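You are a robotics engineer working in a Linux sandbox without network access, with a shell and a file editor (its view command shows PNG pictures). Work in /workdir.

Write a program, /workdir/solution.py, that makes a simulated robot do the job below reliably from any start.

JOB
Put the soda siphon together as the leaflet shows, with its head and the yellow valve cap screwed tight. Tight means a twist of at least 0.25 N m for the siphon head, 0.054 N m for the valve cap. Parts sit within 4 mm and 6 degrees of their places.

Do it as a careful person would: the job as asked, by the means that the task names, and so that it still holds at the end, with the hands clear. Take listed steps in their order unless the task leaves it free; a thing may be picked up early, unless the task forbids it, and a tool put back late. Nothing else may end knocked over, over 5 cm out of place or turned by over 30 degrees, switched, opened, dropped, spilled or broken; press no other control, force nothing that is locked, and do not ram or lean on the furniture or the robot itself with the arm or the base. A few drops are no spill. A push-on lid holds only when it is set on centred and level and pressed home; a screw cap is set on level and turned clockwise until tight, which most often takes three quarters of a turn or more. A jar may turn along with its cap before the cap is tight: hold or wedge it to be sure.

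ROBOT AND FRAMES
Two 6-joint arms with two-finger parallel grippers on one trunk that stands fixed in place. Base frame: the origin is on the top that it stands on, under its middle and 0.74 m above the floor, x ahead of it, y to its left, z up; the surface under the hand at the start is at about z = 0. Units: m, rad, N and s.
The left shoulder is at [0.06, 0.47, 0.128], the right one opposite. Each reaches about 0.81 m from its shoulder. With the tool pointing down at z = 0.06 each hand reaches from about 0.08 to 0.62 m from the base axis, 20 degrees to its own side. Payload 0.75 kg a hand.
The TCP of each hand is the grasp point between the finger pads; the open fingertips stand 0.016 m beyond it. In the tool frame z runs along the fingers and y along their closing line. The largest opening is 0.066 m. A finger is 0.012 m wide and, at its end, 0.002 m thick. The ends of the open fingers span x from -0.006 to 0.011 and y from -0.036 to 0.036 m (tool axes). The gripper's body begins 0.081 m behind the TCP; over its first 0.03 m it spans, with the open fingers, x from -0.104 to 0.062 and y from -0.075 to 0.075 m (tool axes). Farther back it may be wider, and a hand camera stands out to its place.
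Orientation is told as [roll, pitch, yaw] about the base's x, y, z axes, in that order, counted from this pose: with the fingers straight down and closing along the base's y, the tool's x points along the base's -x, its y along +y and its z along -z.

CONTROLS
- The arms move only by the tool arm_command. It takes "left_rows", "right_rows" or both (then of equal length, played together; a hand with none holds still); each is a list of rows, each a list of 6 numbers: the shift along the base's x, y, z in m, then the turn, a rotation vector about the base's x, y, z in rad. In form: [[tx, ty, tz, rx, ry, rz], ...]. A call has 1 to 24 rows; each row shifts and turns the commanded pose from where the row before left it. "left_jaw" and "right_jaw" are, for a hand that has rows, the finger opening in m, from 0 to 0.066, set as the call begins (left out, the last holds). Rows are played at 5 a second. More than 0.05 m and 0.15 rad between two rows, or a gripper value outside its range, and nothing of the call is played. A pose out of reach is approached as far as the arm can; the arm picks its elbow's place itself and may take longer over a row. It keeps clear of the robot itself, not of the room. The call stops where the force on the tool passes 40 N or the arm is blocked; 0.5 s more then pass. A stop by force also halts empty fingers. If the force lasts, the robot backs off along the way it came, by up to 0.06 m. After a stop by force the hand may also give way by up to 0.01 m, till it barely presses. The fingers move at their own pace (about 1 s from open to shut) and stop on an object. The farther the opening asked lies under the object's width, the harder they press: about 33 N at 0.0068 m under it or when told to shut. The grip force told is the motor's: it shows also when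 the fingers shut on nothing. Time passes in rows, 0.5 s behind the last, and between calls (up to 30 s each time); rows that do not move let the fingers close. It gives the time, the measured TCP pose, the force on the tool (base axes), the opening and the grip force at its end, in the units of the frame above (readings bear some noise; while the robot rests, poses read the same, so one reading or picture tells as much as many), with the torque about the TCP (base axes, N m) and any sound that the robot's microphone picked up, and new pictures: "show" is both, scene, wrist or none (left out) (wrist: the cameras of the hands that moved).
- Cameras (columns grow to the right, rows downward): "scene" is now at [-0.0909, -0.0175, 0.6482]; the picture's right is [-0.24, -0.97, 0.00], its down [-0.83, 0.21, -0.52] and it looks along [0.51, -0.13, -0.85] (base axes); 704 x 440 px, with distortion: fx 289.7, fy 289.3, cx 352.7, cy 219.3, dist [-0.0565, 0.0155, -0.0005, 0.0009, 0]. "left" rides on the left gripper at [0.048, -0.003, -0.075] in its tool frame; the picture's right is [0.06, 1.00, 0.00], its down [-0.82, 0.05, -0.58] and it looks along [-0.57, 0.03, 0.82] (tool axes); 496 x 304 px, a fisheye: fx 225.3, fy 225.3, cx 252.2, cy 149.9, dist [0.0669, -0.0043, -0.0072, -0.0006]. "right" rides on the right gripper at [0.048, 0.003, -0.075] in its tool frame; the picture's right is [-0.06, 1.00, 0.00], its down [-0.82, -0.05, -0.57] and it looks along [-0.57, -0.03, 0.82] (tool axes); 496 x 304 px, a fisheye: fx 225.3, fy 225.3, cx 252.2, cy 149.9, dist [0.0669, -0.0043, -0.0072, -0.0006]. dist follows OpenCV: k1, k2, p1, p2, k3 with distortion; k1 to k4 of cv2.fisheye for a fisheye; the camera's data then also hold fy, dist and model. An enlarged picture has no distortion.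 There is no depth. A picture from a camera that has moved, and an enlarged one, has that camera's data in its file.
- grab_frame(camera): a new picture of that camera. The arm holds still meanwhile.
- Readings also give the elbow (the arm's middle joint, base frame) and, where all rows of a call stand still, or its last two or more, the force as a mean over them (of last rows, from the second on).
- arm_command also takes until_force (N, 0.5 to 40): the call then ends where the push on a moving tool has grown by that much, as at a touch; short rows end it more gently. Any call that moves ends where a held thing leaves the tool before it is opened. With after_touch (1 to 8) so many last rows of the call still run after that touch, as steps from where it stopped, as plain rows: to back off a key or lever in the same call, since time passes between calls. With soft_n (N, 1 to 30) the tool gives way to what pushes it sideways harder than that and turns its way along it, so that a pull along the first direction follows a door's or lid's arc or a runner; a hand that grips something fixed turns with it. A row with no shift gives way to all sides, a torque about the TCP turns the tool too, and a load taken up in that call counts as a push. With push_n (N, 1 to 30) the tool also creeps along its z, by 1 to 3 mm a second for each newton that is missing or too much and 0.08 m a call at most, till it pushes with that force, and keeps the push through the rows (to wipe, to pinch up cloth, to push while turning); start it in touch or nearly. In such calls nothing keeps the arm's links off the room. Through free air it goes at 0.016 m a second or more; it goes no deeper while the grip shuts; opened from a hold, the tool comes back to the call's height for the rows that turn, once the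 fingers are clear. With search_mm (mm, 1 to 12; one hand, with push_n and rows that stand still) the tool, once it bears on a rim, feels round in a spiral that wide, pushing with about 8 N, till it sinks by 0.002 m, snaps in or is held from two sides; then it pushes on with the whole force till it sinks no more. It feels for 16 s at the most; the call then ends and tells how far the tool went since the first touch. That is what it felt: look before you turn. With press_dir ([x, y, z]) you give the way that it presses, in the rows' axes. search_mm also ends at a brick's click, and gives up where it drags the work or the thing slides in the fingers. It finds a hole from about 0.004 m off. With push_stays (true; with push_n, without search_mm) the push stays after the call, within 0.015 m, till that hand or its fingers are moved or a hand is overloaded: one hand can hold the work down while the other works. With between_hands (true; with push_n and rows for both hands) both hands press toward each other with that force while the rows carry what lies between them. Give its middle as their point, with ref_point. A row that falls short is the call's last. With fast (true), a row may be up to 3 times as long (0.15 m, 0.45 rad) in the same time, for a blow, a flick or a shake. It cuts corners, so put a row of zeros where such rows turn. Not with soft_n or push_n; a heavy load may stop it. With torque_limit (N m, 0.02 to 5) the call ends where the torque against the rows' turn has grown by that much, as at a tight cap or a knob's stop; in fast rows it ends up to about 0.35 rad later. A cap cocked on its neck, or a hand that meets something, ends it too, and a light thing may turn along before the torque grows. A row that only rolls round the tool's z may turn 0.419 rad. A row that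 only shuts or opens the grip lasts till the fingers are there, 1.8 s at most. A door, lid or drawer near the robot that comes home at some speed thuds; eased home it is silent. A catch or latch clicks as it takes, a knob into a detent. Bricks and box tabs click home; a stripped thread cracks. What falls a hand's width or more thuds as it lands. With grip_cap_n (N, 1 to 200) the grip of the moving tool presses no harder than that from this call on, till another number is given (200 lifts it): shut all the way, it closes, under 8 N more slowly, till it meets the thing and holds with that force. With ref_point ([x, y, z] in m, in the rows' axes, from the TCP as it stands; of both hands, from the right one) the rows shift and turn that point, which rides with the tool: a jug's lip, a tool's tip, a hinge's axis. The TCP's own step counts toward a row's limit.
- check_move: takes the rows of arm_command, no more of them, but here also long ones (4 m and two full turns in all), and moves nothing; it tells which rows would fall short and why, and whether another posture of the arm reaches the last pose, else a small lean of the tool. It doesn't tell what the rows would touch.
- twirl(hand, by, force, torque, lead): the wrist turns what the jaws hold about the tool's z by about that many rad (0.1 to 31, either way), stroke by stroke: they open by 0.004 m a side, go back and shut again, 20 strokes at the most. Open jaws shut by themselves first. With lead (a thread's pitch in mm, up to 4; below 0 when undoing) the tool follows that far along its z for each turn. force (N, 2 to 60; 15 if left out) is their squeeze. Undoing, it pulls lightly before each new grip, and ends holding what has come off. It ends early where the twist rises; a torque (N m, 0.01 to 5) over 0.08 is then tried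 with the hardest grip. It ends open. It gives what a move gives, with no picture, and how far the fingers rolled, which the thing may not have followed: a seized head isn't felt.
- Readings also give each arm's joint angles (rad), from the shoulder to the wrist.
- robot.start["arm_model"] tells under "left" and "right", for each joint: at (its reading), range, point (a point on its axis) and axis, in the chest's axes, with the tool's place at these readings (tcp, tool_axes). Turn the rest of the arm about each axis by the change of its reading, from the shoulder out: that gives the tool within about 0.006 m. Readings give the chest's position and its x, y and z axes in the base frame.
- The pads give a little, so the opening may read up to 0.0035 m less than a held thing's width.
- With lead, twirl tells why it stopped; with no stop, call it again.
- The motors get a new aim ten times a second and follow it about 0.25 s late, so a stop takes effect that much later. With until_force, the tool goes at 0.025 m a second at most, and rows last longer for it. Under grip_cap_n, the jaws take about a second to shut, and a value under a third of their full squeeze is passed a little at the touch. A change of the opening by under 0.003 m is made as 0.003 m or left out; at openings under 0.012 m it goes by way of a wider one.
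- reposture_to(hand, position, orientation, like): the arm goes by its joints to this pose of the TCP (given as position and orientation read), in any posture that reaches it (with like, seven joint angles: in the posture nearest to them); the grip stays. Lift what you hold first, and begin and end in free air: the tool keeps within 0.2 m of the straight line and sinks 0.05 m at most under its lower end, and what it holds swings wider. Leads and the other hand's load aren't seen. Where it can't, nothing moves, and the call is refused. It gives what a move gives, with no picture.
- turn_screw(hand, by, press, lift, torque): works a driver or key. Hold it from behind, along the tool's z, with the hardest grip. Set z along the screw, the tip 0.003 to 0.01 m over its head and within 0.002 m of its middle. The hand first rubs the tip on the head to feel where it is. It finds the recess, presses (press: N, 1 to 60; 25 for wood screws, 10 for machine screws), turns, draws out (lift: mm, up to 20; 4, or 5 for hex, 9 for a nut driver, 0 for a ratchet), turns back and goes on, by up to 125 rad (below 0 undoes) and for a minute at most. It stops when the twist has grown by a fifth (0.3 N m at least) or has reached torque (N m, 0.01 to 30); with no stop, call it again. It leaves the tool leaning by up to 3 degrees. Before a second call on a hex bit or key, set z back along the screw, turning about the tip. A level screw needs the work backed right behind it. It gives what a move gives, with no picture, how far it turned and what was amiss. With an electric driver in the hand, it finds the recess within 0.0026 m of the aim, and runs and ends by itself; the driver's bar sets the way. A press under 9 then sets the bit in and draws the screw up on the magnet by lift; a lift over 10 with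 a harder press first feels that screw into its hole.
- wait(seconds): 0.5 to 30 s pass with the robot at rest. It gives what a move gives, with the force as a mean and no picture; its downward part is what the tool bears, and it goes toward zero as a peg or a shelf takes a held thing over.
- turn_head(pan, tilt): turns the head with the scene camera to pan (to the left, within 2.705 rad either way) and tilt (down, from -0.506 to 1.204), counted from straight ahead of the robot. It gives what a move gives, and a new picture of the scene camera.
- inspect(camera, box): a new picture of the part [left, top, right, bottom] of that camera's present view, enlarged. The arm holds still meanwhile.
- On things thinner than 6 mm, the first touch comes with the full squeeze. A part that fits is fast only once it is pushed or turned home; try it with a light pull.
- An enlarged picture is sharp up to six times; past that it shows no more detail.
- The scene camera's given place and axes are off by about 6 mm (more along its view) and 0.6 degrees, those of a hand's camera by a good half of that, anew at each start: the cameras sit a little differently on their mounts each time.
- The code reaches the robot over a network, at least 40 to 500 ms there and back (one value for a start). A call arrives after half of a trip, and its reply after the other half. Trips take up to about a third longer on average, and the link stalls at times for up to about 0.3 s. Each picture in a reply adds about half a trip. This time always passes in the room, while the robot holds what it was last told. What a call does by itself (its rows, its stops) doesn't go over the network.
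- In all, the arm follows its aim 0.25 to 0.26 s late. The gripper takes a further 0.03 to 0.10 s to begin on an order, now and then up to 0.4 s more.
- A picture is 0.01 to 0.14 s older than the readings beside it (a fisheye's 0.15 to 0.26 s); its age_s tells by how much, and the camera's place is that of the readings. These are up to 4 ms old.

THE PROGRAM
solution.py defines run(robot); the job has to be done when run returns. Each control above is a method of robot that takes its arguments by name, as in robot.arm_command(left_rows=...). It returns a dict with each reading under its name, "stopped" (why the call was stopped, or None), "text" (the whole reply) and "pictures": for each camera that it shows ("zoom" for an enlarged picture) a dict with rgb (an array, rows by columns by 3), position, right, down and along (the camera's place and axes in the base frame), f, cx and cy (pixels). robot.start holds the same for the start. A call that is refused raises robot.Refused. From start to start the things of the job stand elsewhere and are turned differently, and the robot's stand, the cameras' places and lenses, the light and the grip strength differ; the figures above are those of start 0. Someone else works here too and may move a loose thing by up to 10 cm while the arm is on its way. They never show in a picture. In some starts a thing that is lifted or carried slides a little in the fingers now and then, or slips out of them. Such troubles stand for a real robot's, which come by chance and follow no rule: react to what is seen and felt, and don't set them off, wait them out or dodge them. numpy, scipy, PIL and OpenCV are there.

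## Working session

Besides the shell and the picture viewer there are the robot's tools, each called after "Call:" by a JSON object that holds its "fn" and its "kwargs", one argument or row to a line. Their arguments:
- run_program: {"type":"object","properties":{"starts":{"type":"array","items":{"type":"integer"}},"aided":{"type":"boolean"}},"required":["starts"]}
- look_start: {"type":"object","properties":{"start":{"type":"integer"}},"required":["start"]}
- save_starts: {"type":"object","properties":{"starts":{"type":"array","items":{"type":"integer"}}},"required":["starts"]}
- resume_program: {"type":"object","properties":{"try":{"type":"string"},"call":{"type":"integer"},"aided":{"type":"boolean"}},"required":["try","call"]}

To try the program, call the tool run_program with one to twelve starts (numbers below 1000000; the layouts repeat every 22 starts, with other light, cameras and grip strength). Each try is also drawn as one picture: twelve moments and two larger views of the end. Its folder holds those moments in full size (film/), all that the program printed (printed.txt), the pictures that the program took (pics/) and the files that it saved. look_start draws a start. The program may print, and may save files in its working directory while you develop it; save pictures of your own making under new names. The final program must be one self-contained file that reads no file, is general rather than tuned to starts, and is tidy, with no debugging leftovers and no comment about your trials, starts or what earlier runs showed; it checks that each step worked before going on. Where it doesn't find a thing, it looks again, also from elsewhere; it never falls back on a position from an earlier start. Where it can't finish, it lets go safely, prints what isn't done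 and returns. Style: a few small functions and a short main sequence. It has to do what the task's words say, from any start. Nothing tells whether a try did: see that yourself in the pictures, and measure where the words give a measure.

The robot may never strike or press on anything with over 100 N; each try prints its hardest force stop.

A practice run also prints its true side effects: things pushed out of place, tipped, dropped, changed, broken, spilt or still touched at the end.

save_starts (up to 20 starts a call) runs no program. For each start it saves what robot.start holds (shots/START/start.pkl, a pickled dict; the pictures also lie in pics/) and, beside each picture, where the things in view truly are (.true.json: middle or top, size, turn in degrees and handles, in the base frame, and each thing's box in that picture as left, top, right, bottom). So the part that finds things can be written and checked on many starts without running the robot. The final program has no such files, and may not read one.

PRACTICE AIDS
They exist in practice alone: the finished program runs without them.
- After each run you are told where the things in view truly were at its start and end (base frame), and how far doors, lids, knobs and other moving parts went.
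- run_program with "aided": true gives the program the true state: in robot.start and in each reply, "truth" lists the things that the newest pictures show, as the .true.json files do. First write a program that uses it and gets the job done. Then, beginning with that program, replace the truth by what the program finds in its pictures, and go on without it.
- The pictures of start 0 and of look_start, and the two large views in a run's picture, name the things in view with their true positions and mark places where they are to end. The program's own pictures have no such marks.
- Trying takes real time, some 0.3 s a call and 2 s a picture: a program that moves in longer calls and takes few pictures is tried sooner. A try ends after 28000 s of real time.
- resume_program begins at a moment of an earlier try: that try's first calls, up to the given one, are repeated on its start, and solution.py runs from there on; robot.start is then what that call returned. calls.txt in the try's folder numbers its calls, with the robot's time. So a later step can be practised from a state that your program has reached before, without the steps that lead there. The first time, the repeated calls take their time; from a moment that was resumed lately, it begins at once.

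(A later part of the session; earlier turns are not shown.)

```bash
cd /workdir; cat src/d_cell.py src/e_job.py src/t1.py src/debug.py
```

```text
# ---------------------------------------------------------------- the things of the job

class Thing(Body):
    """A part. It stands at the height `level`, or rides on a parent (a hand or the bottle) at the pose `local`."""

    def __init__(self, name, shape, balls, level=0., sunk=-1.):
        super().__init__(shape, None, sunk)
        self.name, self.balls, self.level, self.parent, self.local = name, np.array(balls, float), level, None, None

    def attach(self, parent):
        self.parent, self.local = parent, parent and parent.pose.inv() @ self.pose

    def follow(self):
        if self.parent:
            self.pose = self.parent.pose @ self.local

    def upright(self, position):
        return Pose(self.pose.moved(turn=arc(self.pose.z, Z)).R, position)

    def prior(self):
        if self.parent:
            return self.pose, spread(0.03, 0.2)
        return self.upright([*self.pose.p[:2], self.level]), np.diag(np.array([4*MM, 4*MM, 0.3*MM, 0.004, 0.004, 0.3])**2)


def column(heights, radius):
    return [(0, 0, z, radius) for z in heights]


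def siphon_parts():
    """Bottle, sleeve, ring, tube, head and cap, in mm; heights count from the face that a part rests on."""
    bottle = Shape([(0, 0), (46, 0, 'cs'), (46, 15, 'cs'), (46, 134.5, 's'), (42, 146, 's'), (35.3, 154, 's'),
                    (22, 172, 's'), (18.6, 180, 's'), (18.5, 186, 'cs'), (18.5, 209), (19, 209, 's'), (19, 220),
                    (18, 222, 'c'), (15, 222, 'c'), (13.5, 220.5, 'c'), (13.5, 170), (0, 170)])
    sleeve = Shape([(9.4, -50), (11.8, -50), (12.8, -49, 'cs'), (12.8, 0), (17.5, 0, 'cs'), (17.5, 5, 'c'),
                    (10.6, 5, 'c'), (9.4, 3.8, 'c'), (9.4, -50)])
    ring = Shape([(4.7, -6), (8.7, -6), (8.7, 0), (17.5, 0, 'cs'), (17.5, 8, 'c'), (6.2, 8, 'c'), (4.7, 6.5, 'c'), (4.7, -6)])
    tube = Shape([(0, -190.5), (4, -190.5, 'cs'), (4, 0), (9, 0, 'cs'), (8.9, 13.5, 'c'), (2.5, 13.5, 'c'), (0, 13.5)])
    head = Shape([(19.5, 0), (24.8, 0, 'cs'), (24.8, 29, 'c'), (21.5, 29, 'cs'), (21.5, 46, 's'), (20.2, 52, 'c'),
                  (11, 60, 'c'), (4.9, 60, 's'), (4.9, 69), (3.9, 71, 'c'), (0, 71), (0, 42), (19.5, 42)],
                 lines=[[(x, side*y, z), (x2, side*y, z)] for side in (1, -1) for x, x2, y, z in ((25, 50, 7, 49), (-25, -40, 5.5, 46))])
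    cap = Shape([(5, 0), (10, 0, 'cs'), (9.75, 16.4, 'c'), (9, 18), (0, 18), (0, 14), (5, 14)])
    return [Thing('bottle', bottle, column((40, 80, 120), 48) + column((160,), 32) + column((190, 210), 20)),
            Thing('neck sleeve', sleeve, column((-5,), 18) + column((-35,), 15), 0.056, -0.022),
            Thing('sealing ring', ring, column((4,), 18), 0.034, 0.),
            Thing('riser tube', tube, column(range(5, -190, -21), 10), 0.1965, -0.1625),
            Thing('siphon head', head, column((22, 50), 25) + [(42, 0, 46, 16), (-44, 0, 38, 18)]),
            Thing('valve cap', cap, column((10,), 12))]


# ---------------------------------------------------------------- seeing and moving in the cell

SURE = 0.5
WIDE, FAIR, CLOSE = 1., 0.35, 0.18
FIXTURES = np.array([(0.01, 0, 0, 0.055), *((0.01 - 0.2*z, 0, z, 0.035) for z in np.arange(0.05, 0.6, 0.05)),
                     (0.06, 0.47, 0, 0.09), (0.06, -0.47, 0, 0.09), (0.06, 0.47, 0.1, 0.06), (0.06, -0.47, 0.1, 0.06),
                     *((0.27 + 0.5*z, y, z, 0.03) for y in np.arange(-0.65, -0.1, 0.05) for z in np.arange(0, 0.26, 0.05))])


def squeeze(margin, enough):
    return np.sum(np.maximum(1 - np.asarray(margin)/enough, 0)**2)


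class Cell:
    """The robot and what is known of the things before it."""

    def __init__(self, robot):
        self.robot, self.things = robot, siphon_parts()
        self.bottle = self.things[0]
        self.left, self.right = self.arms = Arm(robot, 'left'), Arm(robot, 'right')
        self.scene = Camera(robot, 'scene', robot.turn_head(pan=0., tilt=1.15)['pictures']['scene'])

    def observe(self, cameras, things, points, radius, doubt):
        """Looks at the points with each camera, and makes all poses agree with where the things show.

        doubt tells how far off the poses may be, as a share of the worst. Gives the (camera, thing) pairs seen."""
        reply, matches = self.robot.wait(seconds=1), []
        priors = {self.scene: (self.scene.pose, spread(0.006, 0.01)*doubt**4)}
        for arm in self.arms:
            arm.read(reply)
            priors[arm.camera] = arm.camera.pose, arm.camera_doubt()*doubt**2
        for view in filter(None, [camera.zoom(np.array(points), radius + 0.025*doubt) for camera in cameras]):
            for thing in things:
                lean = (0.03 + 0.06*doubt)*(2 if thing.parent else 1)
                hits, match = search(view, thing, self.blockers(view.eye, thing), 0.025*doubt, lean)
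                if hits > SURE:
                    priors.setdefault(thing, thing.prior())
                    matches.append(match._replace(body=thing))
                    adjust(matches, priors)
                    for other in set(self.things) - set(priors):
                        other.follow()
        for thing in set(self.things) & set(priors):
            thing.attach(thing.parent)
        for arm in self.arms:
            arm.believe_camera()
        return {(match.view.eye, match.body) for match in matches}

    def blockers(self, camera, thing):
        """What may hide the thing from the camera."""
        hands = [body for arm in self.arms for body in arm.blockers()[:2 if arm.camera is camera else 3]]
        return hands + [other for other in self.things if other is not thing and other.pose]

    def other(self, arm):
        return self.left if arm is self.right else self.right

    def obstacles(self, arm, ignore=()):
        other = self.other(arm)
        things = [placed(t.pose, t.balls) for t in self.things if t.pose and t not in (arm.load, *ignore)]
        return np.vstack([FIXTURES, other.balls(other.joints), *things])

    def strain(self, arm, q, obstacles):
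        """How near a posture comes to obstacles, the table and the joints' limits."""
        balls = arm.balls(q)
        gaps = (norm(balls[:, None, :3] - obstacles[:, :3]) - obstacles[:, 3]).min(1) - balls[:, 3]
        floor = balls[:10, 2] - balls[:10, 3] - 0.02
        room = np.minimum(q - arm.offset - LIMITS[0], LIMITS[1] - q + arm.offset)
        return squeeze(gaps, 0.03) + squeeze(floor, 0.03) + 2*squeeze(room, 0.15) + 4*squeeze(q[2] - 0.2, 0.8)

    def awkward(self, arm, pose, obstacles, near=np.r_[0, 0, 0, 0, 1, 0]):
        """How ill a tool pose is suited for fine work."""
        q = arm.solve(pose, near)
        return self.strain(arm, q, obstacles) + 3*squeeze(abs(q[4]), 0.6) + 0.05*q[3]**2

    def travel(self, arm, goal, near=np.r_[0, 0, 0, 0, 1, 0], ignore=()):
        """Goes up, over and down to a pose, at the height that keeps best clear of everything."""
        end, obstacles, routes = arm.solve(goal, near), self.obstacles(arm, ignore), []
        for height in (0., 0.14, 0.2, 0.26, 0.29, 0.32, 0.36, 0.4, 0.46):
            up = arm.line(arm.joints, arm.pose.moved(max(height - arm.pose.p[2], 0)*Z), 0.03)
            down = arm.line(end, goal.moved(max(height - goal.p[2], 0)*Z), 0.03)
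            swing = down[-1] - up[-1]
            over = up[-1] + np.outer(eased(np.abs(swing) @ [12, 12, 8, 6, 6, 4]), swing)
            route = np.vstack([up, over, down[-2::-1], end])
            routes.append((sum(self.strain(arm, q, obstacles) + 0.02 for q in route), route))
        arm.follow(min(routes, key=lambda route: route[0])[1])

    def park(self, arm):
        self.travel(arm, Pose(tool_axes(0, -0.1), [0.27, 0.45, 0.27] if arm is self.left else [0.22, -0.45, 0.33]))


# ---------------------------------------------------------------- the steps of the job

# Where the pads (a point of the tool frame) take a part (a height on its axis), how wide it is there, how hard they
# may press, and the tilts of the tool that suit; then the height of the part's seat on the part below it, and how
# far over that seat the two first meet.
Handling = namedtuple('Handling', 'pad height width force tilts seat entry')
HANDLING = {
    'bottle': Handling((0.002, 0, 0.006), 0.193, 0.037, 200, (1.7,), 0., 0.),
    'neck sleeve': Handling((0.002, 0, 0.009), 0.0025, 0.035, 200, (0.6, 0.5, 0.7, 0.8, 0.9), 0.222, 0.05),
    'sealing ring': Handling((0.0035, 0, 0.012), 0.005, 0.033, 8, (0.5, 0.6, 0.7, 0.8), 0.005, 0.006),
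    'riser tube': Handling((0.002, 0, 0.009), 0.007, 0.018, 200, (1.0, 0.9, 1.1, 1.2, 1.3), 0.008, 0.1905),
    'siphon head': Handling((0, 0, 0.012), 0.014, 0.0496, 200, (0.,), 0.209, 0.04),
    'valve cap': Handling((0, 0, 0.012), 0.009, 0.02, 15, (0.,), 0.061, 0.01)}
SPINS = np.radians(np.arange(0, 360, 10))
WRIST_UP = np.array([0, 0, 0, 0, -1, 0])


def grip_pose(part, spin, tilt):
    """The tool's pose in the part's frame."""
    how, axes = HANDLING[part.name], tool_axes(spin, tilt)
    return Pose(axes, how.height*Z - axes @ how.pad)


def backed(pose, distance):
    return pose.moved(distance*(0.2*Z - pose.z))


def placing(cell, arm, part, below, grip):
    """The best way round to hold a part over its seat: its cost, and the part's pose on the seat."""
    how, obstacles = HANDLING[part.name], cell.obstacles(arm, [part])
    seats = [Pose(rotation(spin*Z), below.pose(how.seat*Z)) for spin in SPINS]
    costs = [sum(cell.awkward(arm, seat.moved(lift*Z) @ grip, obstacles) for lift in (0.01, how.entry + 0.02)) for seat in seats]
    return min(costs), seats[np.argmin(costs)]


def choose_grip(cell, arm, part, below):
    obstacles, options = cell.obstacles(arm, [part]), []
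    for rank, tilt in enumerate(HANDLING[part.name].tilts):
        later = placing(cell, arm, part, below, grip_pose(part, 0, tilt))[0] + 0.1*rank if below else 0
        for spin in SPINS[np.abs(np.sin(SPINS)) < 0.4] if part.shape.lines.size else SPINS:
            pose = part.pose @ grip_pose(part, spin, tilt)
            cost = sum(cell.awkward(arm, p, obstacles) for p in (pose, backed(pose, 0.06), pose.moved(0.04*Z)))
            options.append((cost + later, spin, tilt))
    return grip_pose(part, *min(options)[1:])


def grasp(cell, arm, part, grip):
    """Closes in on a part under the hand's camera and takes hold of it."""
    how = HANDLING[part.name]
    arm.jaws(min(OPEN, how.width + 0.026))
    cell.travel(arm, backed(part.pose @ grip, 0.06))
    for back, doubt in ((0.025, WIDE), (0., FAIR), (0., CLOSE)):
        if not cell.observe([arm.camera], [part], part.pose([how.height*Z]), 0.035, doubt):
            raise Setback(f'the {part.name} is not where it was seen')
        (arm.move if back else arm.glide)(backed(part.pose @ grip, back))
    arm.jaws(0., grip_cap_n=how.force)
    if abs(arm.width + 0.002 - how.width) > 0.005:
        raise Setback(f'the fingers missed the {part.name}')


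def pick(cell, arm, part, below):
    grasp(cell, arm, part, choose_grip(cell, arm, part, below))
    part.attach(arm)
    depth = max(0, part.sunk - part.shape.corners[:, 1].min())
    arm.load, part.sunk = part, -1.
    arm.glide(arm.pose.moved((depth + 0.008)*Z), step=4*MM)
    cell.observe([arm.camera], [part], part.pose([HANDLING[part.name].height*Z]), 0.04, FAIR)


def line_up(cell, arm, part, below, lift, doubt):
    """Looks from all sides, then brings the held part upright and centred to that height over its seat."""
    how, cameras = HANDLING[part.name], [arm.camera, cell.scene, cell.other(arm).camera]
    seat = below.pose(how.seat*Z)
    mouth = seat + max(how.entry + part.shape.corners[:, 1].min(), 0)*Z
    points = [mouth - 0.015*Z, mouth + 0.025*Z, arm.pose.p][:2]
    cell.observe(cameras, list(dict.fromkeys([part, cell.bottle, below])), points, 0.035, doubt)
    goal = part.upright(below.pose(how.seat*Z) + lift*Z) @ part.local.inv()
    return goal, part.local(-min(how.entry, lift)*Z)


def stack(cell, part, below):
    arm, how = cell.left, HANDLING[part.name]
    pick(cell, arm, part, below)
    grip = part.local.inv()
    cell.travel(arm, placing(cell, arm, part, below, grip)[1].moved((how.entry + 0.03)*Z) @ grip)
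    arm.move(line_up(cell, arm, part, below, how.entry + 0.015, WIDE)[0])
    arm.glide(*line_up(cell, arm, part, below, how.entry + 0.01, FAIR))
    for lift in [*np.arange(how.entry - 0.012, 0.02, -0.045), 0.008 if how.entry > 0.01 else 0.003]:
        goal, point = line_up(cell, arm, part, below, lift, CLOSE)
        arm.glide(goal, point)
    line_up(cell, arm, part, below, lift, CLOSE)
    arm.jaws(how.width + 0.016)
    arm.load = None
    part.pose = part.upright(below.pose(how.seat*Z))
    part.attach(cell.bottle)
    arm.move(backed(arm.pose, 0.04))
    cell.observe([cell.right.camera, arm.camera], [cell.bottle, part], part.pose([-0.01*Z]), 0.04, FAIR)


def watch(cell, arm):
    """Sets a hand's camera to look at the bottle's neck from the side."""
    poses = [Pose(tool_axes(spin, 0.7), cell.bottle.pose.p + 0.27*Z - 0.12*rotation(spin*Z) @ X) for spin in SPINS]
    obstacles = cell.obstacles(arm)
    cell.travel(arm, min(poses, key=lambda pose: cell.awkward(arm, pose, obstacles) - abs(pose.z[1])))
    cell.observe([arm.camera], [cell.bottle], cell.bottle.pose([0.19*Z]), 0.05, WIDE)


def run(robot):
    cell = Cell(robot)
    for arm in cell.arms:
        arm.move(Pose(DOWN, arm.pose.p - 0.03*X + 0.03*np.sign(arm.shoulder[1])*Y), 0.02)
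        cell.park(arm)
        arm.calibrate()
    for box in ([150,130,360,330],[340,130,550,330]):
        robot.inspect(camera='scene', box=box)
    def cheat():
        robot.grab_frame(camera='scene')
        for t in cell.things:
            e = DBG['truth'][NAMES.get(t.name, t.name)]
            if not t.parent: t.pose = Pose(rotation(np.radians(e['yaw'] + 90)*Z), [*e['centre'][:2], t.level])
    cheat()
    bottle, sleeve, ring, tube, head, cap = cell.things
    cell.observe([cell.scene], [bottle], bottle.pose([[0,0,.03],[0,0,.2]]), 0.04, WIDE)
    watch(cell, cell.right)
    for part, below in ((sleeve, bottle), (ring, sleeve), (tube, ring)):
        say('=====', part.name)
        cell.observe([cell.scene], [part], part.pose([0*Z]), 0.04, 0.5)
        stack(cell, part, below)
    L, R = cell.arms
    say('===== hold')
    grasp(cell, L, bottle, choose_grip(cell, L, bottle, None))
    def screwtest(part, below, tight, step):
        how = HANDLING[part.name]
        cell.park(R)
        cell.observe([cell.scene], [part], part.pose([0.02*Z]), 0.05, 0.5)
        pick(cell, R, part, below)
        grip = part.local.inv()
        q = R.solve(Pose(p=below.pose(how.seat*Z) + (how.entry + 0.015)*Z) @ grip, np.r_[0,0,0,0,1,0]); q[5] = -2.6
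        cell.travel(R, R.frames(q)[-1])
        say(R.reply['text'].split('allow')[-1][:60])
        R.move(line_up(cell, R, part, below, how.entry + 0.01, 0.6)[0])
        R.glide(*line_up(cell, R, part, below, how.entry + 0.008, FAIR))
        R.glide(*line_up(cell, R, part, below, -0.005, CLOSE), step=2*MM)
        line_up(cell, R, part, below, 0, CLOSE)
        t0 = R.reply['right_wrist_torque'][2]
        while R.q[5] < 2.8:
            R.send([R.aim + [0, 0, 0, 0, 0, step]], show='none')
            T = {t['name']: t for t in robot.grab_frame(camera='right')['truth']}.get(part.name) if int(R.q[5]/step) % 4 == 0 else None
            say(f"q6 {R.q[5]:.3f} lag {R.aim[5]-R.q[5]:.3f} T {R.reply['right_wrist_torque']} F {R.reply['right_force']} p {(R.pose.p*1e3).round(1)} LT {R.reply['left_wrist_torque'][2]}", T and (T['centre'], T['yaw'], T['tilt']))
            if R.aim[5] - R.q[5] > tight: break
        line_up(cell, R, part, below, 0, FAIR)
        R.jaws(OPEN); R.load = None; part.attach(bottle)
        R.move(R.pose.moved(0.04*Z))
        cell.observe([L.camera, R.camera], [bottle, part], part.pose([0*Z]), 0.04, FAIR)
    say('===== head')
    screwtest(head, bottle, 0.05, 0.15)


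# ================================================================ DEBUG
import pickle, time, os, traceback
np.set_printoptions(precision=2, suppress=True, linewidth=200)
LOG, DBG = [], dict(n=0, truth={}, t=0, f=open('log.txt', 'w', buffering=1))
NAMES = {'bottle': 'siphon bottle'}
def say(*a): print(f"[{DBG['n']:3d} {DBG['t']:5.0f}s]", *a, file=DBG['f'])
class Rec:
    def __init__(s, robot):
        s.robot, s.start, s.Refused = robot, robot.start, robot.Refused; s.note(robot.start)
    def note(s, r):
        for t in r.get('truth') or []: DBG['truth'][t['name']] = dict(t, n=DBG['n'])
        DBG['t'] = r.get('time', DBG['t'])
    def __getattr__(s, name):
        if name.startswith('__'): raise AttributeError(name)
        def f(**k):
            DBG['n'] += 1
            r = getattr(s.robot, name)(**k); s.note(r)
            LOG.append((name, k, {a: b for a, b in r.items() if a != 'pictures'}))
            extra = [l[:230] for l in r['text'].split('\n') if l and not l.startswith(('left_', 'right_', 'chest', 'head pan', 'time', 'truth')) and 'joints allow' not in l]
            if name not in ('inspect', 'turn_head', 'grab_frame') and (extra or r['stopped']): say('   !!', name, r['stopped'], extra)
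            return r
        return f
    def __reduce__(s): return (str, ('robot',))
def tru(thing):
    t = DBG['truth'].get(NAMES.get(thing.name, thing.name))
    return t and f"true {np.array(t['centre'])*1e3} z{t['foot_top_z']} tilt {t['tilt']} yaw {t['yaw']} @{t['n']}"
def est(thing):
    z = thing.shape.corners[:, 1]
    return f"{thing.name} est {np.round(thing.pose([0, 0, (z.min()+z.max())/2])*1e3, 1)} tilt {np.degrees(arc(Z, thing.pose.z))[:2]}"
def draw(view, body, blockers, name, text):
    im = (255*(view.rgb/255.)**0.7).astype(np.uint8)[..., ::-1].copy()
    m = view.match(body, blockers, 2); px = view.project(body.pose(m.points))
    for p, e, c in zip(px, misfit(m), m.weights):
        cv2.circle(im, tuple(int(v) for v in np.round(p*16)), 16, (0, 255, 0) if abs(e) < 1.2 and c > .2 else (255, 0, 255), -1, cv2.LINE_AA, 4)
    cv2.putText(im, text, (3, 16), 0, 0.55, (0, 255, 255), 2)
    cv2.imwrite(name, im, [cv2.IMWRITE_JPEG_QUALITY, 85])
_search = search
def search(view, body, blockers, doubt, lean):
    hits, m = _search(view, body, blockers, doubt, lean)
    name = getattr(body, 'name', 'fingers').split()[-1]
    d = norm(m.body.pose(m.points.mean(0)) - body.pose(m.points.mean(0)))*1e3 if m and len(m.points) else -1
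    DBG.setdefault('seen', []).append(f"{view.eye.name[0]}.{name} {hits:.2f}/{m and len(m.points)} d{d:.1f}")
    draw(view, m.body if m else body, blockers, f"o{DBG['n']:03d}_{view.eye.name}_{name}.jpg", f"{DBG['n']} {view.eye.name} {name} {hits:.2f}")
    return hits, m
def mid(thing):
    z = thing.shape.corners[:, 1]; return thing.pose([0, 0, (z.min()+z.max())/2])*1e3
_observe = Cell.observe
def observe(self, cameras, things, *a, **k):
    DBG['seen'] = []; r = _observe(self, cameras, things, *a, **k); s = ''
    for t in things:
        T = DBG['truth'].get(NAMES.get(t.name, t.name)); B = DBG['truth'].get('siphon bottle')
        if t is self.bottle and len(things) > 1: continue
        s += f" | {t.name.split()[-1]} rel {np.round(mid(t) - self.bottle.pose.p*1e3, 1)} tilt {np.degrees(arc(Z, t.pose.z))[:2].round(1)}"
        if T and B: s += f" true {np.array(T['centre'])*1e3 - np.array(B['centre'])*[1e3, 1e3, 0]} {T['tilt']} y{T['yaw']}"
    say('  see', ', '.join(DBG['seen']), s, *[f'off{np.degrees(a.offset).round(1)}' for a in self.arms if a.camera is cameras[0]])
    return r
Cell.observe = observe
_follow, _glide = Arm.follow, Arm.glide
def follow(self, path):
    start = self.pose
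    try: _follow(self, path)
    finally:
        goal = self.frames(path[-1])[-1]; e = self.pose - goal
        say(f"{self.side} move by {((goal.p-start.p)*1e3).round(0)} to {(goal.p*1e3).round(0)} err {(e[:3]*1e3).round(1)} {np.degrees(e[3:]).round(1)} q {self.q} w {self.width}")
_drive = Arm.drive
def drive(self, aims):
    _drive(self, aims); DBG.setdefault('trace', []).append((self.pose, 0))
Arm.drive = drive
def glide(self, goal, point=np.zeros(3), *a, **k):
    DBG['trace'] = []; start = self.pose(point); ok = _glide(self, goal, point, *a, **k)
    e = np.array([p(point) - goal(point) for p, _ in DBG['trace']]).reshape(-1, 3)*1e3; al = unit(goal(point) - start)
    side = norm(e - np.outer(e @ al, al))
    say(f"{self.side} glide by {((goal(point)-start)*1e3).round(1)} err {((self.pose(point)-goal(point))*1e3).round(1)} {np.degrees((self.pose-goal)[3:]).round(1)} left {' '.join(f'{v:.0f}' for v in -e @ al)} side {' '.join(f'{v:.1f}' for v in side)} F {self.reply[self.side+'_force']} w {self.width}")
    return ok
Arm.follow, Arm.glide = follow, glide
_jaws = Arm.jaws
def jaws(self, opening, **k):
    _jaws(self, opening, **k); say(self.side, 'jaws', opening, k, '->', self.width, self.reply[self.side + '_gripper_force'])
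Arm.jaws = jaws
def checkpoint(cell, name):
    say('==== checkpoint', name, 'call', DBG['n'])
    pickle.dump(cell.__dict__, open(f'cp_{name}.pkl', 'wb')) if False else None
_run = run
def run(robot):
    try: _run(Rec(robot))
    except Exception: say(traceback.format_exc()); print(traceback.format_exc()[-600:])
    finally: pickle.dump(LOG, open('log.pkl', 'wb'))
```

```bash
cd /workdir; cut -c1-330 runs/012_start3/log.txt | sed -n 1,90p; ls runs/012_start3 | head -80
```

```text
[  2     6s] left move by [-30.  30.  -0.] to [255.  86. 296.] err [-1.9  2.   9.7] [-0.3 -0.3 -0. ] q [-1.1   0.31  0.89  0.    1.94 -1.1 ] w 0.066
[  6    25s] left move by [ 17. 362. -36.] to [270. 450. 270.] err [ 1.1  1.3 -1.9] [-0.1  0.5 -0.1] q [-0.08 -0.41  1.85 -0.01  1.81 -0.08] w 0.066
[  7    27s] left jaws 0.03 {} -> 0.03 0.1
[  9    29s] left jaws 0.066 {} -> 0.066 0.0
[ 11    32s] right move by [-30. -30.  -0.] to [ 274. -213.  298.] err [-1.6 -0.1  4.7] [ 0.1 -0.1  0. ] q [ 0.88 -0.06  1.39 -0.    1.81  0.88] w 0.066
[ 14    45s] right move by [ -52. -237.   28.] to [ 220. -450.  330.] err [-0.2 -1.1  0. ] [0.5 0.1 0.2] q [ 0.1  -0.52  1.71  0.02  2.05  0.1 ] w 0.066
[ 15    47s] right jaws 0.03 {} -> 0.03 0.0
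[ 17    50s] right jaws 0.066 {} -> 0.066 0.0
[ 23    53s]   see s.bottle 0.93/266 d9.7  | bottle rel [  0.    0.1 111. ] tilt [-0.  0.] true [  0.   0. 111.] 0 y-79.0
[ 26    69s] right move by [-56. 275. -60.] to [ 164. -176.  270.] err [ 1.6 -0.9 -1.2] [-0.4  0.1 -0.4] q [ 1.01 -0.55  2.09  0.41  1.02 -0.67] w 0.066
[ 28    71s]   see r.bottle 0.88/173 d22.7  | bottle rel [  0.    0.1 111. ] tilt [-0.  0.] true [  0.   0. 111.] 0 y-79.0 off[ 0.3 -0.8 -0.1  2.6 -2.  -0. ]
[ 28    71s] ===== neck sleeve
[ 30    74s]   see s.sleeve 0.90/248 d1.5  | sleeve rel [ 47.8 310.1  33.5] tilt [-0. -0.] true [ 49. 309.  34.] 0 y-98.0
[ 31    76s] left jaws 0.061 {} -> 0.061 0.1
[ 34    91s] left move by [ -26. -178. -139.] to [244. 273. 129.] err [-1.3  0.3  2.9] [0.1 0.2 0.1] q [-0.46 -0.05  2.09 -0.5   1.48  2.28] w 0.061
[ 36    93s]   see l.sleeve 0.91/206 d10.9  | sleeve rel [ 45.3 309.1  33.5] tilt [ 0. -0.] true [ 49. 309.  34.] 0 y-98.0 off[ 0.5  0.6 -1.  -2.3  1.8  0.2]
[ 37    97s] left move by [-19.  -5. -46.] to [224. 263.  93.] err [0.  0.3 0.1] [-0.4  0.  -0.2] q [-0.52 -0.04  2.23 -0.51  1.28  2.29] w 0.061
[ 39    99s]   see l.sleeve 0.91/299 d1.1  | sleeve rel [ 44.9 308.   33.5] tilt [ 0. -0.] true [ 49. 309.  34.] 0 y-98.0 off[ 0.6  0.7 -0.9 -2.5  1.9  0.3]
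[ 49   109s] left glide by [-11.7  -9.  -25.7] err [-0.5  0.3 -0.2] [ 0.2  0.1 -0.1] left 26 22 19 15 10 6 2 1 -0 -0 side 0.3 0.3 0.6 0.8 0.4 0.7 1.1 0.5 0.2 0.5 F [-1.3, 1.4, -2.2] w 0.061
[ 51   110s]   see l.sleeve 0.96/324 d1.0  | sleeve rel [ 44.8 307.3  33.5] tilt [-0.  0.] true [ 49. 309.  34.] 0 y-98.0 off[ 0.6  0.7 -0.9 -2.4  1.9  0.3]
[ 54   114s] left glide by [ 0.3 -0.9  0.2] err [ 1.   0.  -0.3] [-0.1  0.  -0.7] left -0 0 -0 side 0.7 0.3 1.0 F [1.3, -0.6, -1.4] w 0.061
[ 55   117s] left jaws 0.0 {'grip_cap_n': 200} -> 0.0336 19.8
[ 64   125s] left glide by [ 0.  0. 36.] err [ 0.3 -0.5  0. ] [-0.1 -0.1  0.1] left 30 27 22 17 13 7 2 -0 -0 side 0.4 2.2 1.0 0.8 0.7 0.6 1.1 0.5 0.6 F [-2.0, 1.6, -0.5] w 0.0336
[ 66   127s]   see l.sleeve 0.87/294 d0.7  | sleeve rel [ 45.3 306.   69.6] tilt [-0.   0.2] true [ 49. 308.  70.] 0 y-98.0 off[ 0.6  0.7 -0.9 -2.4  1.9  0.3]
[ 71   154s] left move by [ -50. -305.  210.] to [163. -52. 313.] err [ 2.9 -1.3 -2.7] [0.3 0.  0.1] q [-1.4   0.23  1.1   0.09  1.19 -0.07] w 0.0336
[ 75   156s]   see l.sleeve 0.83/309 d0.1, l.bottle 0.87/82 d6.9, s.sleeve 1.00/37 d2.1, s.bottle 0.91/184 d0.7, r.sleeve 0.91/89 d1.7, r.bottle 0.86/155 d0.5  | sleeve rel [  8.1   1.  282.2] tilt [-0.9  1.2] true [  8.   1. 282.] 2 y-35.0 off[ 1.2 -0.  -0.6 -2.9  1.3 -1.5]
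[ 76   163s] left move by [ -9.  -2. -18.] to [161. -53. 298.] err [-2.9  2.4  0. ] [0.2 0.3 0.1] q [-1.43  0.22  1.18  0.13  1.15 -0.11] w 0.0336
[ 80   165s]   see l.sleeve 0.86/369 d0.0, l.bottle 0.82/83 d0.7, s.sleeve 1.00/26 d6.1, s.bottle 0.84/135 d0.8, r.sleeve 0.96/139 d0.9, r.bottle 0.84/197 d1.5  | sleeve rel [ -2.6   3.  264.3] tilt [0.2 0.3] true [ -3.   3. 264.] 0 y-34.0 off[ 1.3 -0.  -0.6 -3.   1.4 -1.6]
[ 83   171s] left glide by [ 2.7 -2.8 -4.8] err [-1.  -0.1 -0.7] [ 0.4  0.3 -0.1] left 1 -1 -0 side 1.1 0.6 1.2 F [-0.7, -1.8, 0.1] w 0.0335
[ 87   173s]   see l.sleeve 0.84/351 d0.1, l.bottle 0.87/86 d0.5, s.sleeve 1.00/29 d2.6, s.bottle 0.86/125 d0.5, r.sleeve 0.92/159 d0.8, r.bottle 0.88/204 d0.9  | sleeve rel [ -0.9  -0.1 259.1] tilt [0.3 0.3] true [ -1.   0. 259.] 0 y-34.0 off[ 1.3 -0.1 -0.6 -3.   1.4 -1.6]
[ 95   184s] left glide by [  1.    0.3 -21.6] err [ 0.3  0.2 -0.4] [1.1 0.2 0.3] left 22 18 12 8 4 0 -0 -0 side 0.6 1.2 1.1 0.3 0.9 0.9 0.3 0.3 F [0.3, 0.1, -1.3] w 0.0336
[ 99   186s]   see l.sleeve 0.84/317 d0.5, l.bottle 0.86/88 d0.7, s.sleeve 0.00/None d-1.0, s.bottle 0.96/52 d1.2, r.sleeve 0.81/258 d0.7, r.bottle 0.84/160 d0.5  | sleeve rel [  0.5  -0.3 237.2] tilt [ 0.1 -0.4] true [  0.   0. 237.] 1 y-34.0 off[ 1.3 -0.1 -0.4 -3.   1.2 -1.6]
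[109   198s] left glide by [ -0.3  -0.  -29.7] err [-0.5 -0.4  1.3] [ 0.1  0.1 -0. ] left 30 25 21 16 13 6 3 1 1 1 side 0.8 0.6 0.6 0.8 0.6 0.7 0.4 0.6 0.4 0.6 F [0.7, -6.0, 1.6] w 0.0336
[113   200s]   see l.sleeve 0.85/200 d0.2, l.bottle 0.87/70 d0.3, s.sleeve 0.00/None d-1.0, s.bottle 0.50/10 d1.5, r.sleeve 0.84/205 d1.3, r.bottle 0.76/160 d1.2  | sleeve rel [ -0.5  -0.4 208.4] tilt [-0.1  0.1] true [ -1.   0. 208.] 0 y-34.0 off[ 1.3 -0.1 -0.4 -3.   1.  -1.6]
[114   205s] left jaws 0.051000000000000004 {} -> 0.0506 0.1
[115   208s] left move by [-6. 21. 42.] to [155. -33. 283.] err [ 2.1 -0.7 -1.2] [-0.1 -0.3 -0. ] q [-1.43  0.16  1.3   0.14  1.1  -0.12] w 0.0506
[118   210s]   see r.bottle 0.87/135 d0.4, r.sleeve 0.69/265 d0.7, l.bottle 0.94/63 d0.7, l.sleeve 0.92/263 d0.3  | sleeve rel [ -0.1   0.6 199.6] tilt [0.1 0.1] true [  0.   1. 200.] 0 y-29.0 off[ 0.2 -1.3  0.6  2.9 -2.4 -0.3]
[118   210s] ===== sealing ring
[120   215s]   see s.ring 0.93/201 d1.5  | ring rel [ 39.1 241.6  35. ] tilt [-0. -0.] true [ 39. 240.  35.] 0 y-98.0
[121   217s] left jaws 0.059 {} -> 0.0586 0.0
[125   238s] left move by [  75.  229. -166.] to [231. 196. 116.] err [-1.8 -0.2  5. ] [ 0.   0.4 -0.2] q [-0.77  0.07  1.94 -0.4   1.38  2.19] w 0.0586
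[127   239s]   see l.ring 0.93/162 d1.8  | ring rel [ 38.9 241.   35. ] tilt [ 0. -0.] true [ 39. 240.  35.] 0 y-98.0 off[ 1.4 -0.1 -0.1 -3.1  1.  -1.2]
[128   243s] left move by [-14.  -8. -42.] to [215. 189.  78.] err [ 0.8 -1.6 -1.2] [0.2 0.2 0.2] q [-0.81  0.13  2.03 -0.43  1.22  2.21] w 0.0586
[130   245s]   see l.ring 0.96/227 d0.5  | ring rel [ 38.9 240.3  35. ] tilt [ 0. -0.] true [ 39. 240.  35.] 0 y-98.0 off[ 1.4 -0.1 -0.1 -3.2  1.  -1.1]
[147   261s] left glide by [-11.7  -3.3 -25.8] err [-0.4  0.1  1.7] [-0.4 -0.1  0. ] left 25 19 17 12 8 5 2 2 2 1 1 1 2 1 1 1 1 side 1.8 1.5 1.8 1.0 0.6 0.6 1.3 1.2 1.2 1.3 1.3 1.3 1.1 0.6 0.6 0.5 1.1 F [0.0, -1.9, 5.5] w 0.0577
[149   262s]   see l.ring 0.94/248 d0.3  | ring rel [ 38.7 240.3  35. ] tilt [ 0. -0.] true [ 38. 240.  35.] 0 y-98.0 off[ 1.4 -0.1 -0.1 -3.2  0.9 -1.1]
[151   265s] left glide by [ 0.3 -0.6 -1.6] err [-0.2  0.3  1.4] [-0.1 -0.5 -0. ] left 1 1 side 0.2 0.2 F [3.0, -2.0, 13.4] w 0.0584
[152   269s] left jaws 0.0 {'grip_cap_n': 8} -> 0.0323 6.5
[164   280s] left glide by [ 0.  0. 14.] err [0.4 0.5 0.8] [ 0.1 -0.5 -0.2] left 14 11 6 1 -0 -1 -0 -0 -0 -1 -0 -1 side 0.3 0.7 3.1 1.9 1.1 1.0 1.9 1.2 1.1 1.0 0.6 0.7 F [-0.3, -0.4, -0.5] w 0.0315
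[166   282s]   see l.ring 0.75/154 d8.8  | ring rel [ 32.1 239.6  44.8] tilt [-0.9  2.3] true [ 38. 243.  50.] 1 y-98.0 off[ 1.4 -0.1 -0.1 -3.2  0.9 -1.1]
[170   304s] left move by [ -43. -234.  220.] to [161. -48. 287.] err [-0.2  1.4 -0.1] [ 0.1 -0.2 -0.3] q [-1.4   0.32  1.    0.05  1.37  0.05] w 0.0315
[174   306s]   see l.ring 0.76/144 d0.7, l.bottle 0.79/33 d2.5, l.sleeve 0.81/26 d27.6, s.ring 0.00/None d-1.0, s.bottle 0.76/89 d2.6, s.sleeve 0.65/20 d15.8, r.ring 0.83/94 d26.2, r.bottle 0.33/127 d19.9, r.sleeve 0.59/112 d22.5  | ring rel [ -1.4   9.2 265.3] tilt [-0.   0.5] true [ -3.   8. 270.] 3 y-19.0 | sleeve rel [  0.7 
[175   314s] left move by [  2.  -9. -20.] to [163. -63. 260.] err [-0.4  0.3  0.9] [ 0.3 -0.   0.1] q [-1.41  0.35  1.03  0.06  1.32  0.04] w 0.0315
[179   316s]   see l.ring 0.76/157 d14.5, l.bottle 0.91/35 d8.6, l.sleeve 0.75/181 d3.8, s.ring 0.00/None d-1.0, s.bottle 0.94/67 d1.6, s.sleeve 0.83/54 d1.8, r.ring 0.60/153 d9.6, r.bottle 0.82/130 d6.2, r.sleeve 0.79/160 d5.1  | ring rel [ -0.6  -1.2 251.5] tilt [ 0.9 -0.1] true [ -1.  -1. 252.] 3 y-19.0 | sleeve rel [ -0.3  -
[184   326s] left glide by [ 0.3  1.5 -7.6] err [0.7 0.9 1. ] [ 0.2 -0.2 -0.3] left 5 -0 -0 1 1 side 0.5 1.4 1.5 0.7 1.3 F [-1.4, 6.9, -5.1] w 0.0315
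[188   327s]   see l.ring 0.76/160 d7.3, l.bottle 0.80/30 d1.6, l.sleeve 0.73/151 d1.4, s.ring 0.00/None d-1.0, s.bottle 0.98/59 d1.6, s.sleeve 0.84/45 d3.3, r.ring 0.35/190 d6.9, r.bottle 0.91/81 d2.9, r.sleeve 0.82/157 d4.4  | ring rel [  1.2  -5.3 240.5] tilt [-1.2 -1. ] true [  0.   2. 246.] 2 y-19.0 | sleeve rel [ -0.4  -0.
[200   344s] left glide by [-1.7  5.7 -9.6] err [-0.3 -0.4  0.2] [-0.4 -0.   0.1] left 5 4 1 -1 -1 -1 -0 0 2 2 0 0 side 3.7 0.6 0.8 1.0 0.7 1.6 1.9 1.0 0.8 1.2 0.2 0.4 F [0.0, -1.5, 1.3] w 0.0315
[204   345s]   see l.ring 0.75/158 d0.8, l.bottle 0.91/43 d0.5, l.sleeve 0.88/81 d1.1, s.ring 0.00/None d-1.0, s.bottle 1.00/45 d2.8, s.sleeve 0.00/None d-1.0, r.ring 0.31/177 d6.4, r.bottle 0.92/102 d2.6, r.sleeve 0.28/87 d4.8  | ring rel [ -0.9  -0.1 230. ] tilt [-0.6  0.1] true [ -2.   7. 236.] 3 y-19.0 | sleeve rel [ -1.3   
[205   352s] left jaws 0.049 {} -> 0.0495 0.0
[206   355s] left move by [-3. 17. 44.] to [156. -35. 297.] err [-0.8  0.3 -2.1] [0.  0.3 0. ] q [-1.39  0.27  1.06  0.04  1.38  0.05] w 0.0495
[209   357s]   see r.bottle 0.89/101 d3.5, r.ring 0.94/223 d8.5, l.bottle 0.92/39 d2.3, l.ring 0.98/216 d4.6  | ring rel [ -1.6   6.  233.2] tilt [16.5  4.9] true [ -2.   5. 233.] 18 y-18.0 off[ 0.2 -0.7 -0.7  2.4 -0.8 -0.2]
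[209   357s] ===== riser tube
[211   362s]   see s.tube 0.87/158 d6.3  | tube rel [ 27.9 171.5 107.9] tilt [0.1 0. ] true [ 27. 172. 108.] 0 y-98.0
[212   364s] left jaws 0.044 {} -> 0.0441 0.0
[215   381s] left move by [ 87. 158. -42.] to [245. 126. 254.] err [0.8 0.  3.9] [-0.   0.1 -0.2] q [-0.74  0.36  1.28 -0.82  2.03  2.  ] w 0.0441
[217   382s]   see l.tube 0.85/123 d1.8  | tube rel [ 28.3 172.1 107.9] tilt [-0.  0.] true [ 27. 172. 108.] 0 y-98.0 off[ 1.2 -0.3  0.  -3.5  0.3 -1.7]
[218   386s] left move by [-28.  -7. -30.] to [217. 119. 229.] err [ 1.3  0.5 -1.1] [-0.1  0.   0.2] q [-0.79  0.33  1.44 -0.8   1.91  2.09] w 0.0441
[220   388s]   see l.tube 0.83/162 d0.4  | tube rel [ 29.2 172.5 107.9] tilt [-0.  0.] true [ 27. 172. 108.] 0 y-98.0 off[ 1.2 -0.4 -0.  -3.2  0.2 -1.8]
[228   396s] left glide by [-20.8  -5.7 -17.6] err [-0.4 -0.7  0.3] [ 0.5  0.7 -0.8] left 23 19 16 11 7 2 -0 -0 side 1.1 0.9 1.1 2.2 1.0 1.4 0.6 0.8 F [-1.4, 0.3, -3.3] w 0.0441
[230   398s]   see l.tube 0.84/125 d1.2  | tube rel [ 28.2 172.4 107.9] tilt [0. 0.] true [ 27. 172. 108.] 0 y-98.0 off[ 1.2 -0.4 -0.  -3.2  0.2 -1.8]
[236   404s] left glide by [-0.6  0.8 -1.1] err [0.  0.7 1.5] [-0.3 -0.  -0.1] left 1 0 0 2 1 1 side 1.3 1.0 0.9 2.6 1.3 1.5 F [-1.4, 0.6, -2.5] w 0.0441
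[237   406s] left jaws 0.0 {'grip_cap_n': 200} -> 0.0166 19.7
[247   415s] left glide by [ 0.  0. 36.] err [-0.2 -0.1  0.4] [-0.1 -0.3  0. ] left 33 28 23 19 12 8 2 -0 -1 -0 side 0.2 0.3 0.2 1.1 1.0 0.2 0.8 0.9 0.3 0.3 F [3.6, -2.6, 0.6] w 0.0166
[249   417s]   see l.tube 0.90/120 d0.8  | tube rel [ 31.  172.7 144.4] tilt [-0.1 -1.9] true [ 28. 172. 144.] 1 y-98.0 off[ 1.2 -0.4 -0.  -3.3  0.2 -1.8]
[253   435s] left move by [-86. -57. 134.] to [110.  58. 382.] err [-11.2 -29.1  16.5] [-4.3  4.3  7.9] q [-1.13  0.74  0.21 -1.34  2.17  1.22] w 0.0166
[256   437s]   see s.tube 0.83/162 d5.1, s.bottle 0.88/60 d1.5, s.ring 0.93/140 d3.1, r.tube 1.00/119 d7.1, r.bottle 0.74/65 d6.7, r.ring 0.93/132 d2.8  | tube rel [-77.5  79.3 295.9] tilt [-4.7  4.8] true [-77.  79. 296.] 7 y-108.0 | ring rel [ -1.5   5.3 233.2] tilt [16.8  4.7] true [ -2.   5. 233.] 18 y-18.0 off[ 1.2 -0.4 -0.
[258   448s] left move by [ 18.  11. -17.] to [116.  40. 382.] err [ -2.4 -16.6   3.6] [-2.3  2.1  3.9] q [-1.11  0.7   0.29 -1.24  2.16  1.26] w 0.0166
[261   450s]   see s.tube 0.99/84 d5.2, s.bottle 0.91/80 d0.5, s.ring 0.96/186 d0.6, r.tube 1.00/135 d5.6, r.bottle 0.84/62 d2.9, r.ring 0.91/172 d0.3  | tube rel [-58.2  80.1 289.8] tilt [-3.4  1.5] true [-58.  80. 290.] 4 y-104.0 | ring rel [ -1.5   5.6 233.3] tilt [16.9  4.7] true [ -2.   5. 233.] 18 y-18.0 off[ 1.2 -0.4 -0. 
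[275   466s] left glide by [ 60.1 -70.6  62. ] err [-37.4  41.7 -45.9] [-9.   0.2  5.7] left 107 104 102 99 97 95 89 86 81 76 73 73 73 72 side 3.0 0.7 1.5 2.5 2.4 2.9 1.4 1.7 3.8 0.2 1.6 9.4 8.1 7.2 F [1.4, -1.5, -0.9] w 0.0166
[278   468s]   see s.tube 0.97/175 d1.6, s.bottle 0.93/85 d0.9, s.ring 0.96/201 d0.4, r.tube 0.97/126 d2.3, r.bottle 0.92/65 d1.0, r.ring 0.94/186 d0.5  | tube rel [-38.   61.  304.6] tilt [-9.1 -0.5] true [-38.  61. 305.] 9 y-98.0 | ring rel [ -1.4   5.6 233.3] tilt [16.9  4.7] true [ -2.   5. 233.] 18 y-18.0 off[ 1.2 -0.4 -0. 
[293   485s] left glide by [ 36.5 -43.3  24.2] err [-10.9  12.1  -8.2] [-13.7  -0.9   7.8] left 59 53 51 49 46 41 38 35 33 29 27 25 23 22 18 side 3.9 6.7 2.5 2.8 3.3 2.4 2.5 2.3 2.3 2.8 2.7 2.9 1.8 1.4 1.3 F [0.1, 1.5, 0.5] w 0.0166
[296   487s]   see s.tube 0.99/153 d1.9, s.bottle 0.75/91 d4.0, s.ring 0.95/187 d0.5, r.tube 0.99/81 d3.8, r.bottle 0.93/60 d1.1, r.ring 0.92/188 d0.6  | tube rel [-16.4  39.3 319.6] tilt [-12.9  -1.5] true [-16.  39. 318.] 13 y-90.0 | ring rel [ -1.    3.6 233.5] tilt [17.7  4.9] true [ -1.   4. 234.] 19 y-18.0 off[ 1.2 -0.4 -0
[329   522s] left glide by [ 14.9 -27.7 -35.6] err [ -9.4  16.2 -20.8] [-2.6  3.   6.6] left 41 28 30 28 20 15 14 9 4 -0 -1 -14 -11 -2 -7 -15 -19 -14 -14 -14 -14 -15 -14 -14 -27 -24 -21 -21 -18 -19 -14 -12 -3 side 1.0 5.8 1.8 1.3 1.2 2.8 2.5 2.7 2.9 0.7 0.8 8.0 9.5 12.4 19.1 25.0 28.7 27.7 27.8 27.5 25.3 25.3 24.5 23.3 32.3 36.0
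[332   523s]   see s.tube 0.22/146 d7.8, s.bottle 0.67/67 d3.2, s.ring 0.46/154 d3.4, r.tube 0.09/78 d6.2, r.bottle 0.86/65 d0.6, r.ring 0.26/179 d4.5  | tube rel [ -6.7  18.5 266.1] tilt [-3.   2.7] true [-24.   9. 268.] 16 y-90.0 | ring rel [ -1.5   5.2 233.5] tilt [17.3  4.8] true [  4.   0. 232.] 14 y-1.0 off[ 1.2 -0.4 -0.  
[345   539s] left glide by [  5.7 -15.4 -25.9] err [-0.7  0.7  4. ] [-1.9 -0.6  1.6] left 28 19 14 8 6 5 4 4 3 3 3 3 4 side 0.9 0.5 1.2 0.8 1.0 2.6 3.2 3.0 2.4 3.7 3.2 2.4 1.4 F [-1.6, 6.4, 8.3] w 0.0168
[348   541s]   see s.tube 0.92/165 d14.8, s.bottle 0.54/95 d6.3, s.ring 0.57/151 d2.7, r.tube 0.99/144 d4.0, r.bottle 0.80/54 d1.7, r.ring 0.94/178 d2.6  | tube rel [-18.7  -5.  244.7] tilt [-6.9 12.7] true [-20.  -4. 247.] 14 y-90.0 | ring rel [  0.8  -1.5 232.1] tilt [  7.2 -13.4] true [  0.  -1. 233.] 16 y1.0 off[ 1.2 -0.4 -0
[351   548s]    !! arm_command stopped in row 1 (left hand): the held thing left the tool; the commanded pose is now the measured one ['heard: thud', 'stopped in row 1 (left hand): the held thing left the tool; the commanded pose is now the measured one']
[351   548s] Traceback (most recent call last):
  File "solution.py", line 875, in run
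    try: _run(Rec(robot))
calls.txt
film
film.png
log.pkl
log.txt
o008_left_fingers.jpg
o010_left_fingers.jpg
o016_right_fingers.jpg
o018_right_fingers.jpg
o023_scene_bottle.jpg
o028_right_bottle.jpg
o030_scene_sleeve.jpg
o036_left_sleeve.jpg
o039_left_sleeve.jpg
o051_left_sleeve.jpg
o066_left_sleeve.jpg
o075_left_bottle.jpg
o075_left_sleeve.jpg
o075_right_bottle.jpg
o075_right_sleeve.jpg
o075_scene_bottle.jpg
o075_scene_sleeve.jpg
o080_left_bottle.jpg
o080_left_sleeve.jpg
o080_right_bottle.jpg
o080_right_sleeve.jpg
o080_scene_bottle.jpg
o080_scene_sleeve.jpg
o087_left_bottle.jpg
o087_left_sleeve.jpg
o087_right_bottle.jpg
o087_right_sleeve.jpg
o087_scene_bottle.jpg
o087_scene_sleeve.jpg
o099_left_bottle.jpg
o099_left_sleeve.jpg
o099_right_bottle.jpg
o099_right_sleeve.jpg
o099_scene_bottle.jpg
o099_scene_sleeve.jpg
o113_left_bottle.jpg
o113_left_sleeve.jpg
o113_right_bottle.jpg
o113_right_sleeve.jpg
o113_scene_bottle.jpg
o113_scene_sleeve.jpg
o118_left_bottle.jpg
o118_left_sleeve.jpg
o118_right_bottle.jpg
o118_right_sleeve.jpg
o120_scene_ring.jpg
o127_left_ring.jpg
o130_left_ring.jpg
o149_left_ring.jpg
o166_left_ring.jpg
o174_left_bottle.jpg
o174_left_ring.jpg
o174_left_sleeve.jpg
o174_right_bottle.jpg
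o174_right_ring.jpg
o174_right_sleeve.jpg
o174_scene_bottle.jpg
o174_scene_ring.jpg
o174_scene_sleeve.jpg
o179_left_bottle.jpg
o179_left_ring.jpg
o179_left_sleeve.jpg
o179_right_bottle.jpg
o179_right_ring.jpg
o179_right_sleeve.jpg
o179_scene_bottle.jpg
o179_scene_ring.jpg
o179_scene_sleeve.jpg
o188_left_bottle.jpg
o188_left_ring.jpg
o188_left_sleeve.jpg
o188_right_bottle.jpg
o188_right_ring.jpg
o188_right_sleeve.jpg
o188_scene_bottle.jpg
```

View /workdir/start0/pics/000_scene.png

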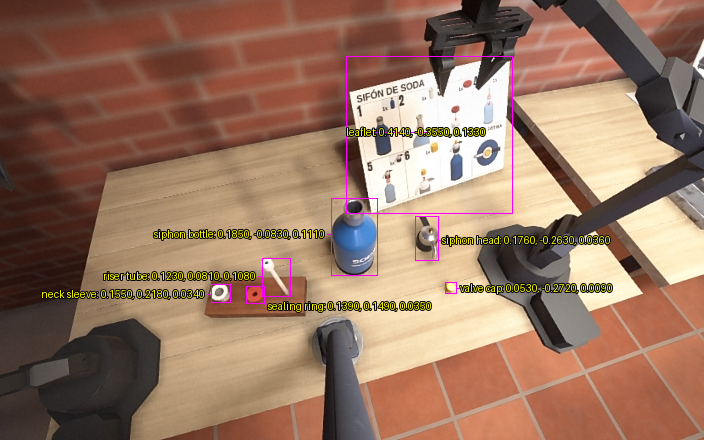

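```bash
cd /workdir; R=runs/012_start3; python3 mont.py v/m.png 3 0.8 $R/o149_left_ring.jpg $R/o166_left_ring.jpg $R/o188_left_ring.jpg $R/o179_right_ring.jpg $R/o188_right_ring.jpg $R/o204_right_ring.jpg; cat mont.py; ls $R/pics | head -30; cat dev/lib.py; cat build.sh
```

```text
import sys
from PIL import Image, ImageDraw
def mont(files, out, cols=2, scale=1.0):
    ims=[Image.open(f).convert('RGB') for f in files]
    ims=[i.resize((int(i.width*scale),int(i.height*scale)),Image.LANCZOS) for i in ims]
    w=max(i.width for i in ims); h=max(i.height for i in ims)
    rows=(len(ims)+cols-1)//cols
    W=Image.new('RGB',(w*cols,h*rows))
    d=ImageDraw.Draw(W)
    for k,i in enumerate(ims):
        W.paste(i,((k%cols)*w,(k//cols)*h))
        d.text(((k%cols)*w+3,(k//cols)*h+3),'/'.join(files[k].split('/')[-3:]).replace('/pics',''),fill=(0,255,0))
    W.save(out)
if __name__=='__main__':
    mont(sys.argv[4:],sys.argv[1],int(sys.argv[2]),float(sys.argv[3]))
000_left.json
000_left.png
000_right.json
000_right.png
000_scene.json
000_scene.png
001_scene.json
001_scene.png
011_zoom.json
011_zoom.png
014_zoom.json
014_zoom.png
022_zoom.json
022_zoom.png
025_zoom.json
025_zoom.png
026_zoom.json
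026_zoom.png
027_zoom.json
027_zoom.png
028_scene.json
028_scene.png
030_zoom.json
030_zoom.png
038_zoom.json
038_zoom.png
040_zoom.json
040_zoom.png
050_zoom.json
050_zoom.png
import pickle, json, glob, os, time, sys
for f in ('a_geom','b_vision','c_arm','d_cell'): exec(open(f'/workdir/src/{f}.py').read())
from PIL import Image
np.set_printoptions(precision=1, suppress=True, linewidth=220)
class Fake:
    def __init__(s, k): s.start = pickle.load(open(f'/workdir/shots/{k%22}/start.pkl','rb'))
def load(f):
    f = f.replace('.png', '')
    p = json.load(open(f + '.json')); p = {k: np.array(v) if isinstance(v, list) else v for k, v in p.items()}
    p['rgb'] = np.array(Image.open(f + '.png').convert('RGB')); return p
def trace(run, side):
    arm = Arm(Fake(int(run.split('start')[-1])), side); cmd = arm.frames(arm.aim)[-1]; out = []; aim = arm.aim
    for i, (n, k, r) in enumerate(pickle.load(open(run + '/log.pkl', 'rb'))):
        if side + '_position' not in r: continue
        rows = k.get(side + '_rows', [])
        for row in rows: cmd = cmd.moved(np.array(row[:3]), row[3:])
        arm.read(r); aim = arm.solve(cmd, arm.q)
        tau = -arm.jacobian(arm.q, arm.pose.p).T @ np.r_[r[side+'_force'], r[side+'_wrist_torque']]
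        out.append((i + 1, r['time'], len(rows), aim, arm.q.copy(), tau))
    return out
#!/bin/bash
# build.sh main-part [debug...] -> solution.py
cd /workdir; cat src/a_geom.py src/b_vision.py src/c_arm.py src/d_cell.py "$@" > solution.py; python3 -m py_compile solution.py && wc -l solution.py
```

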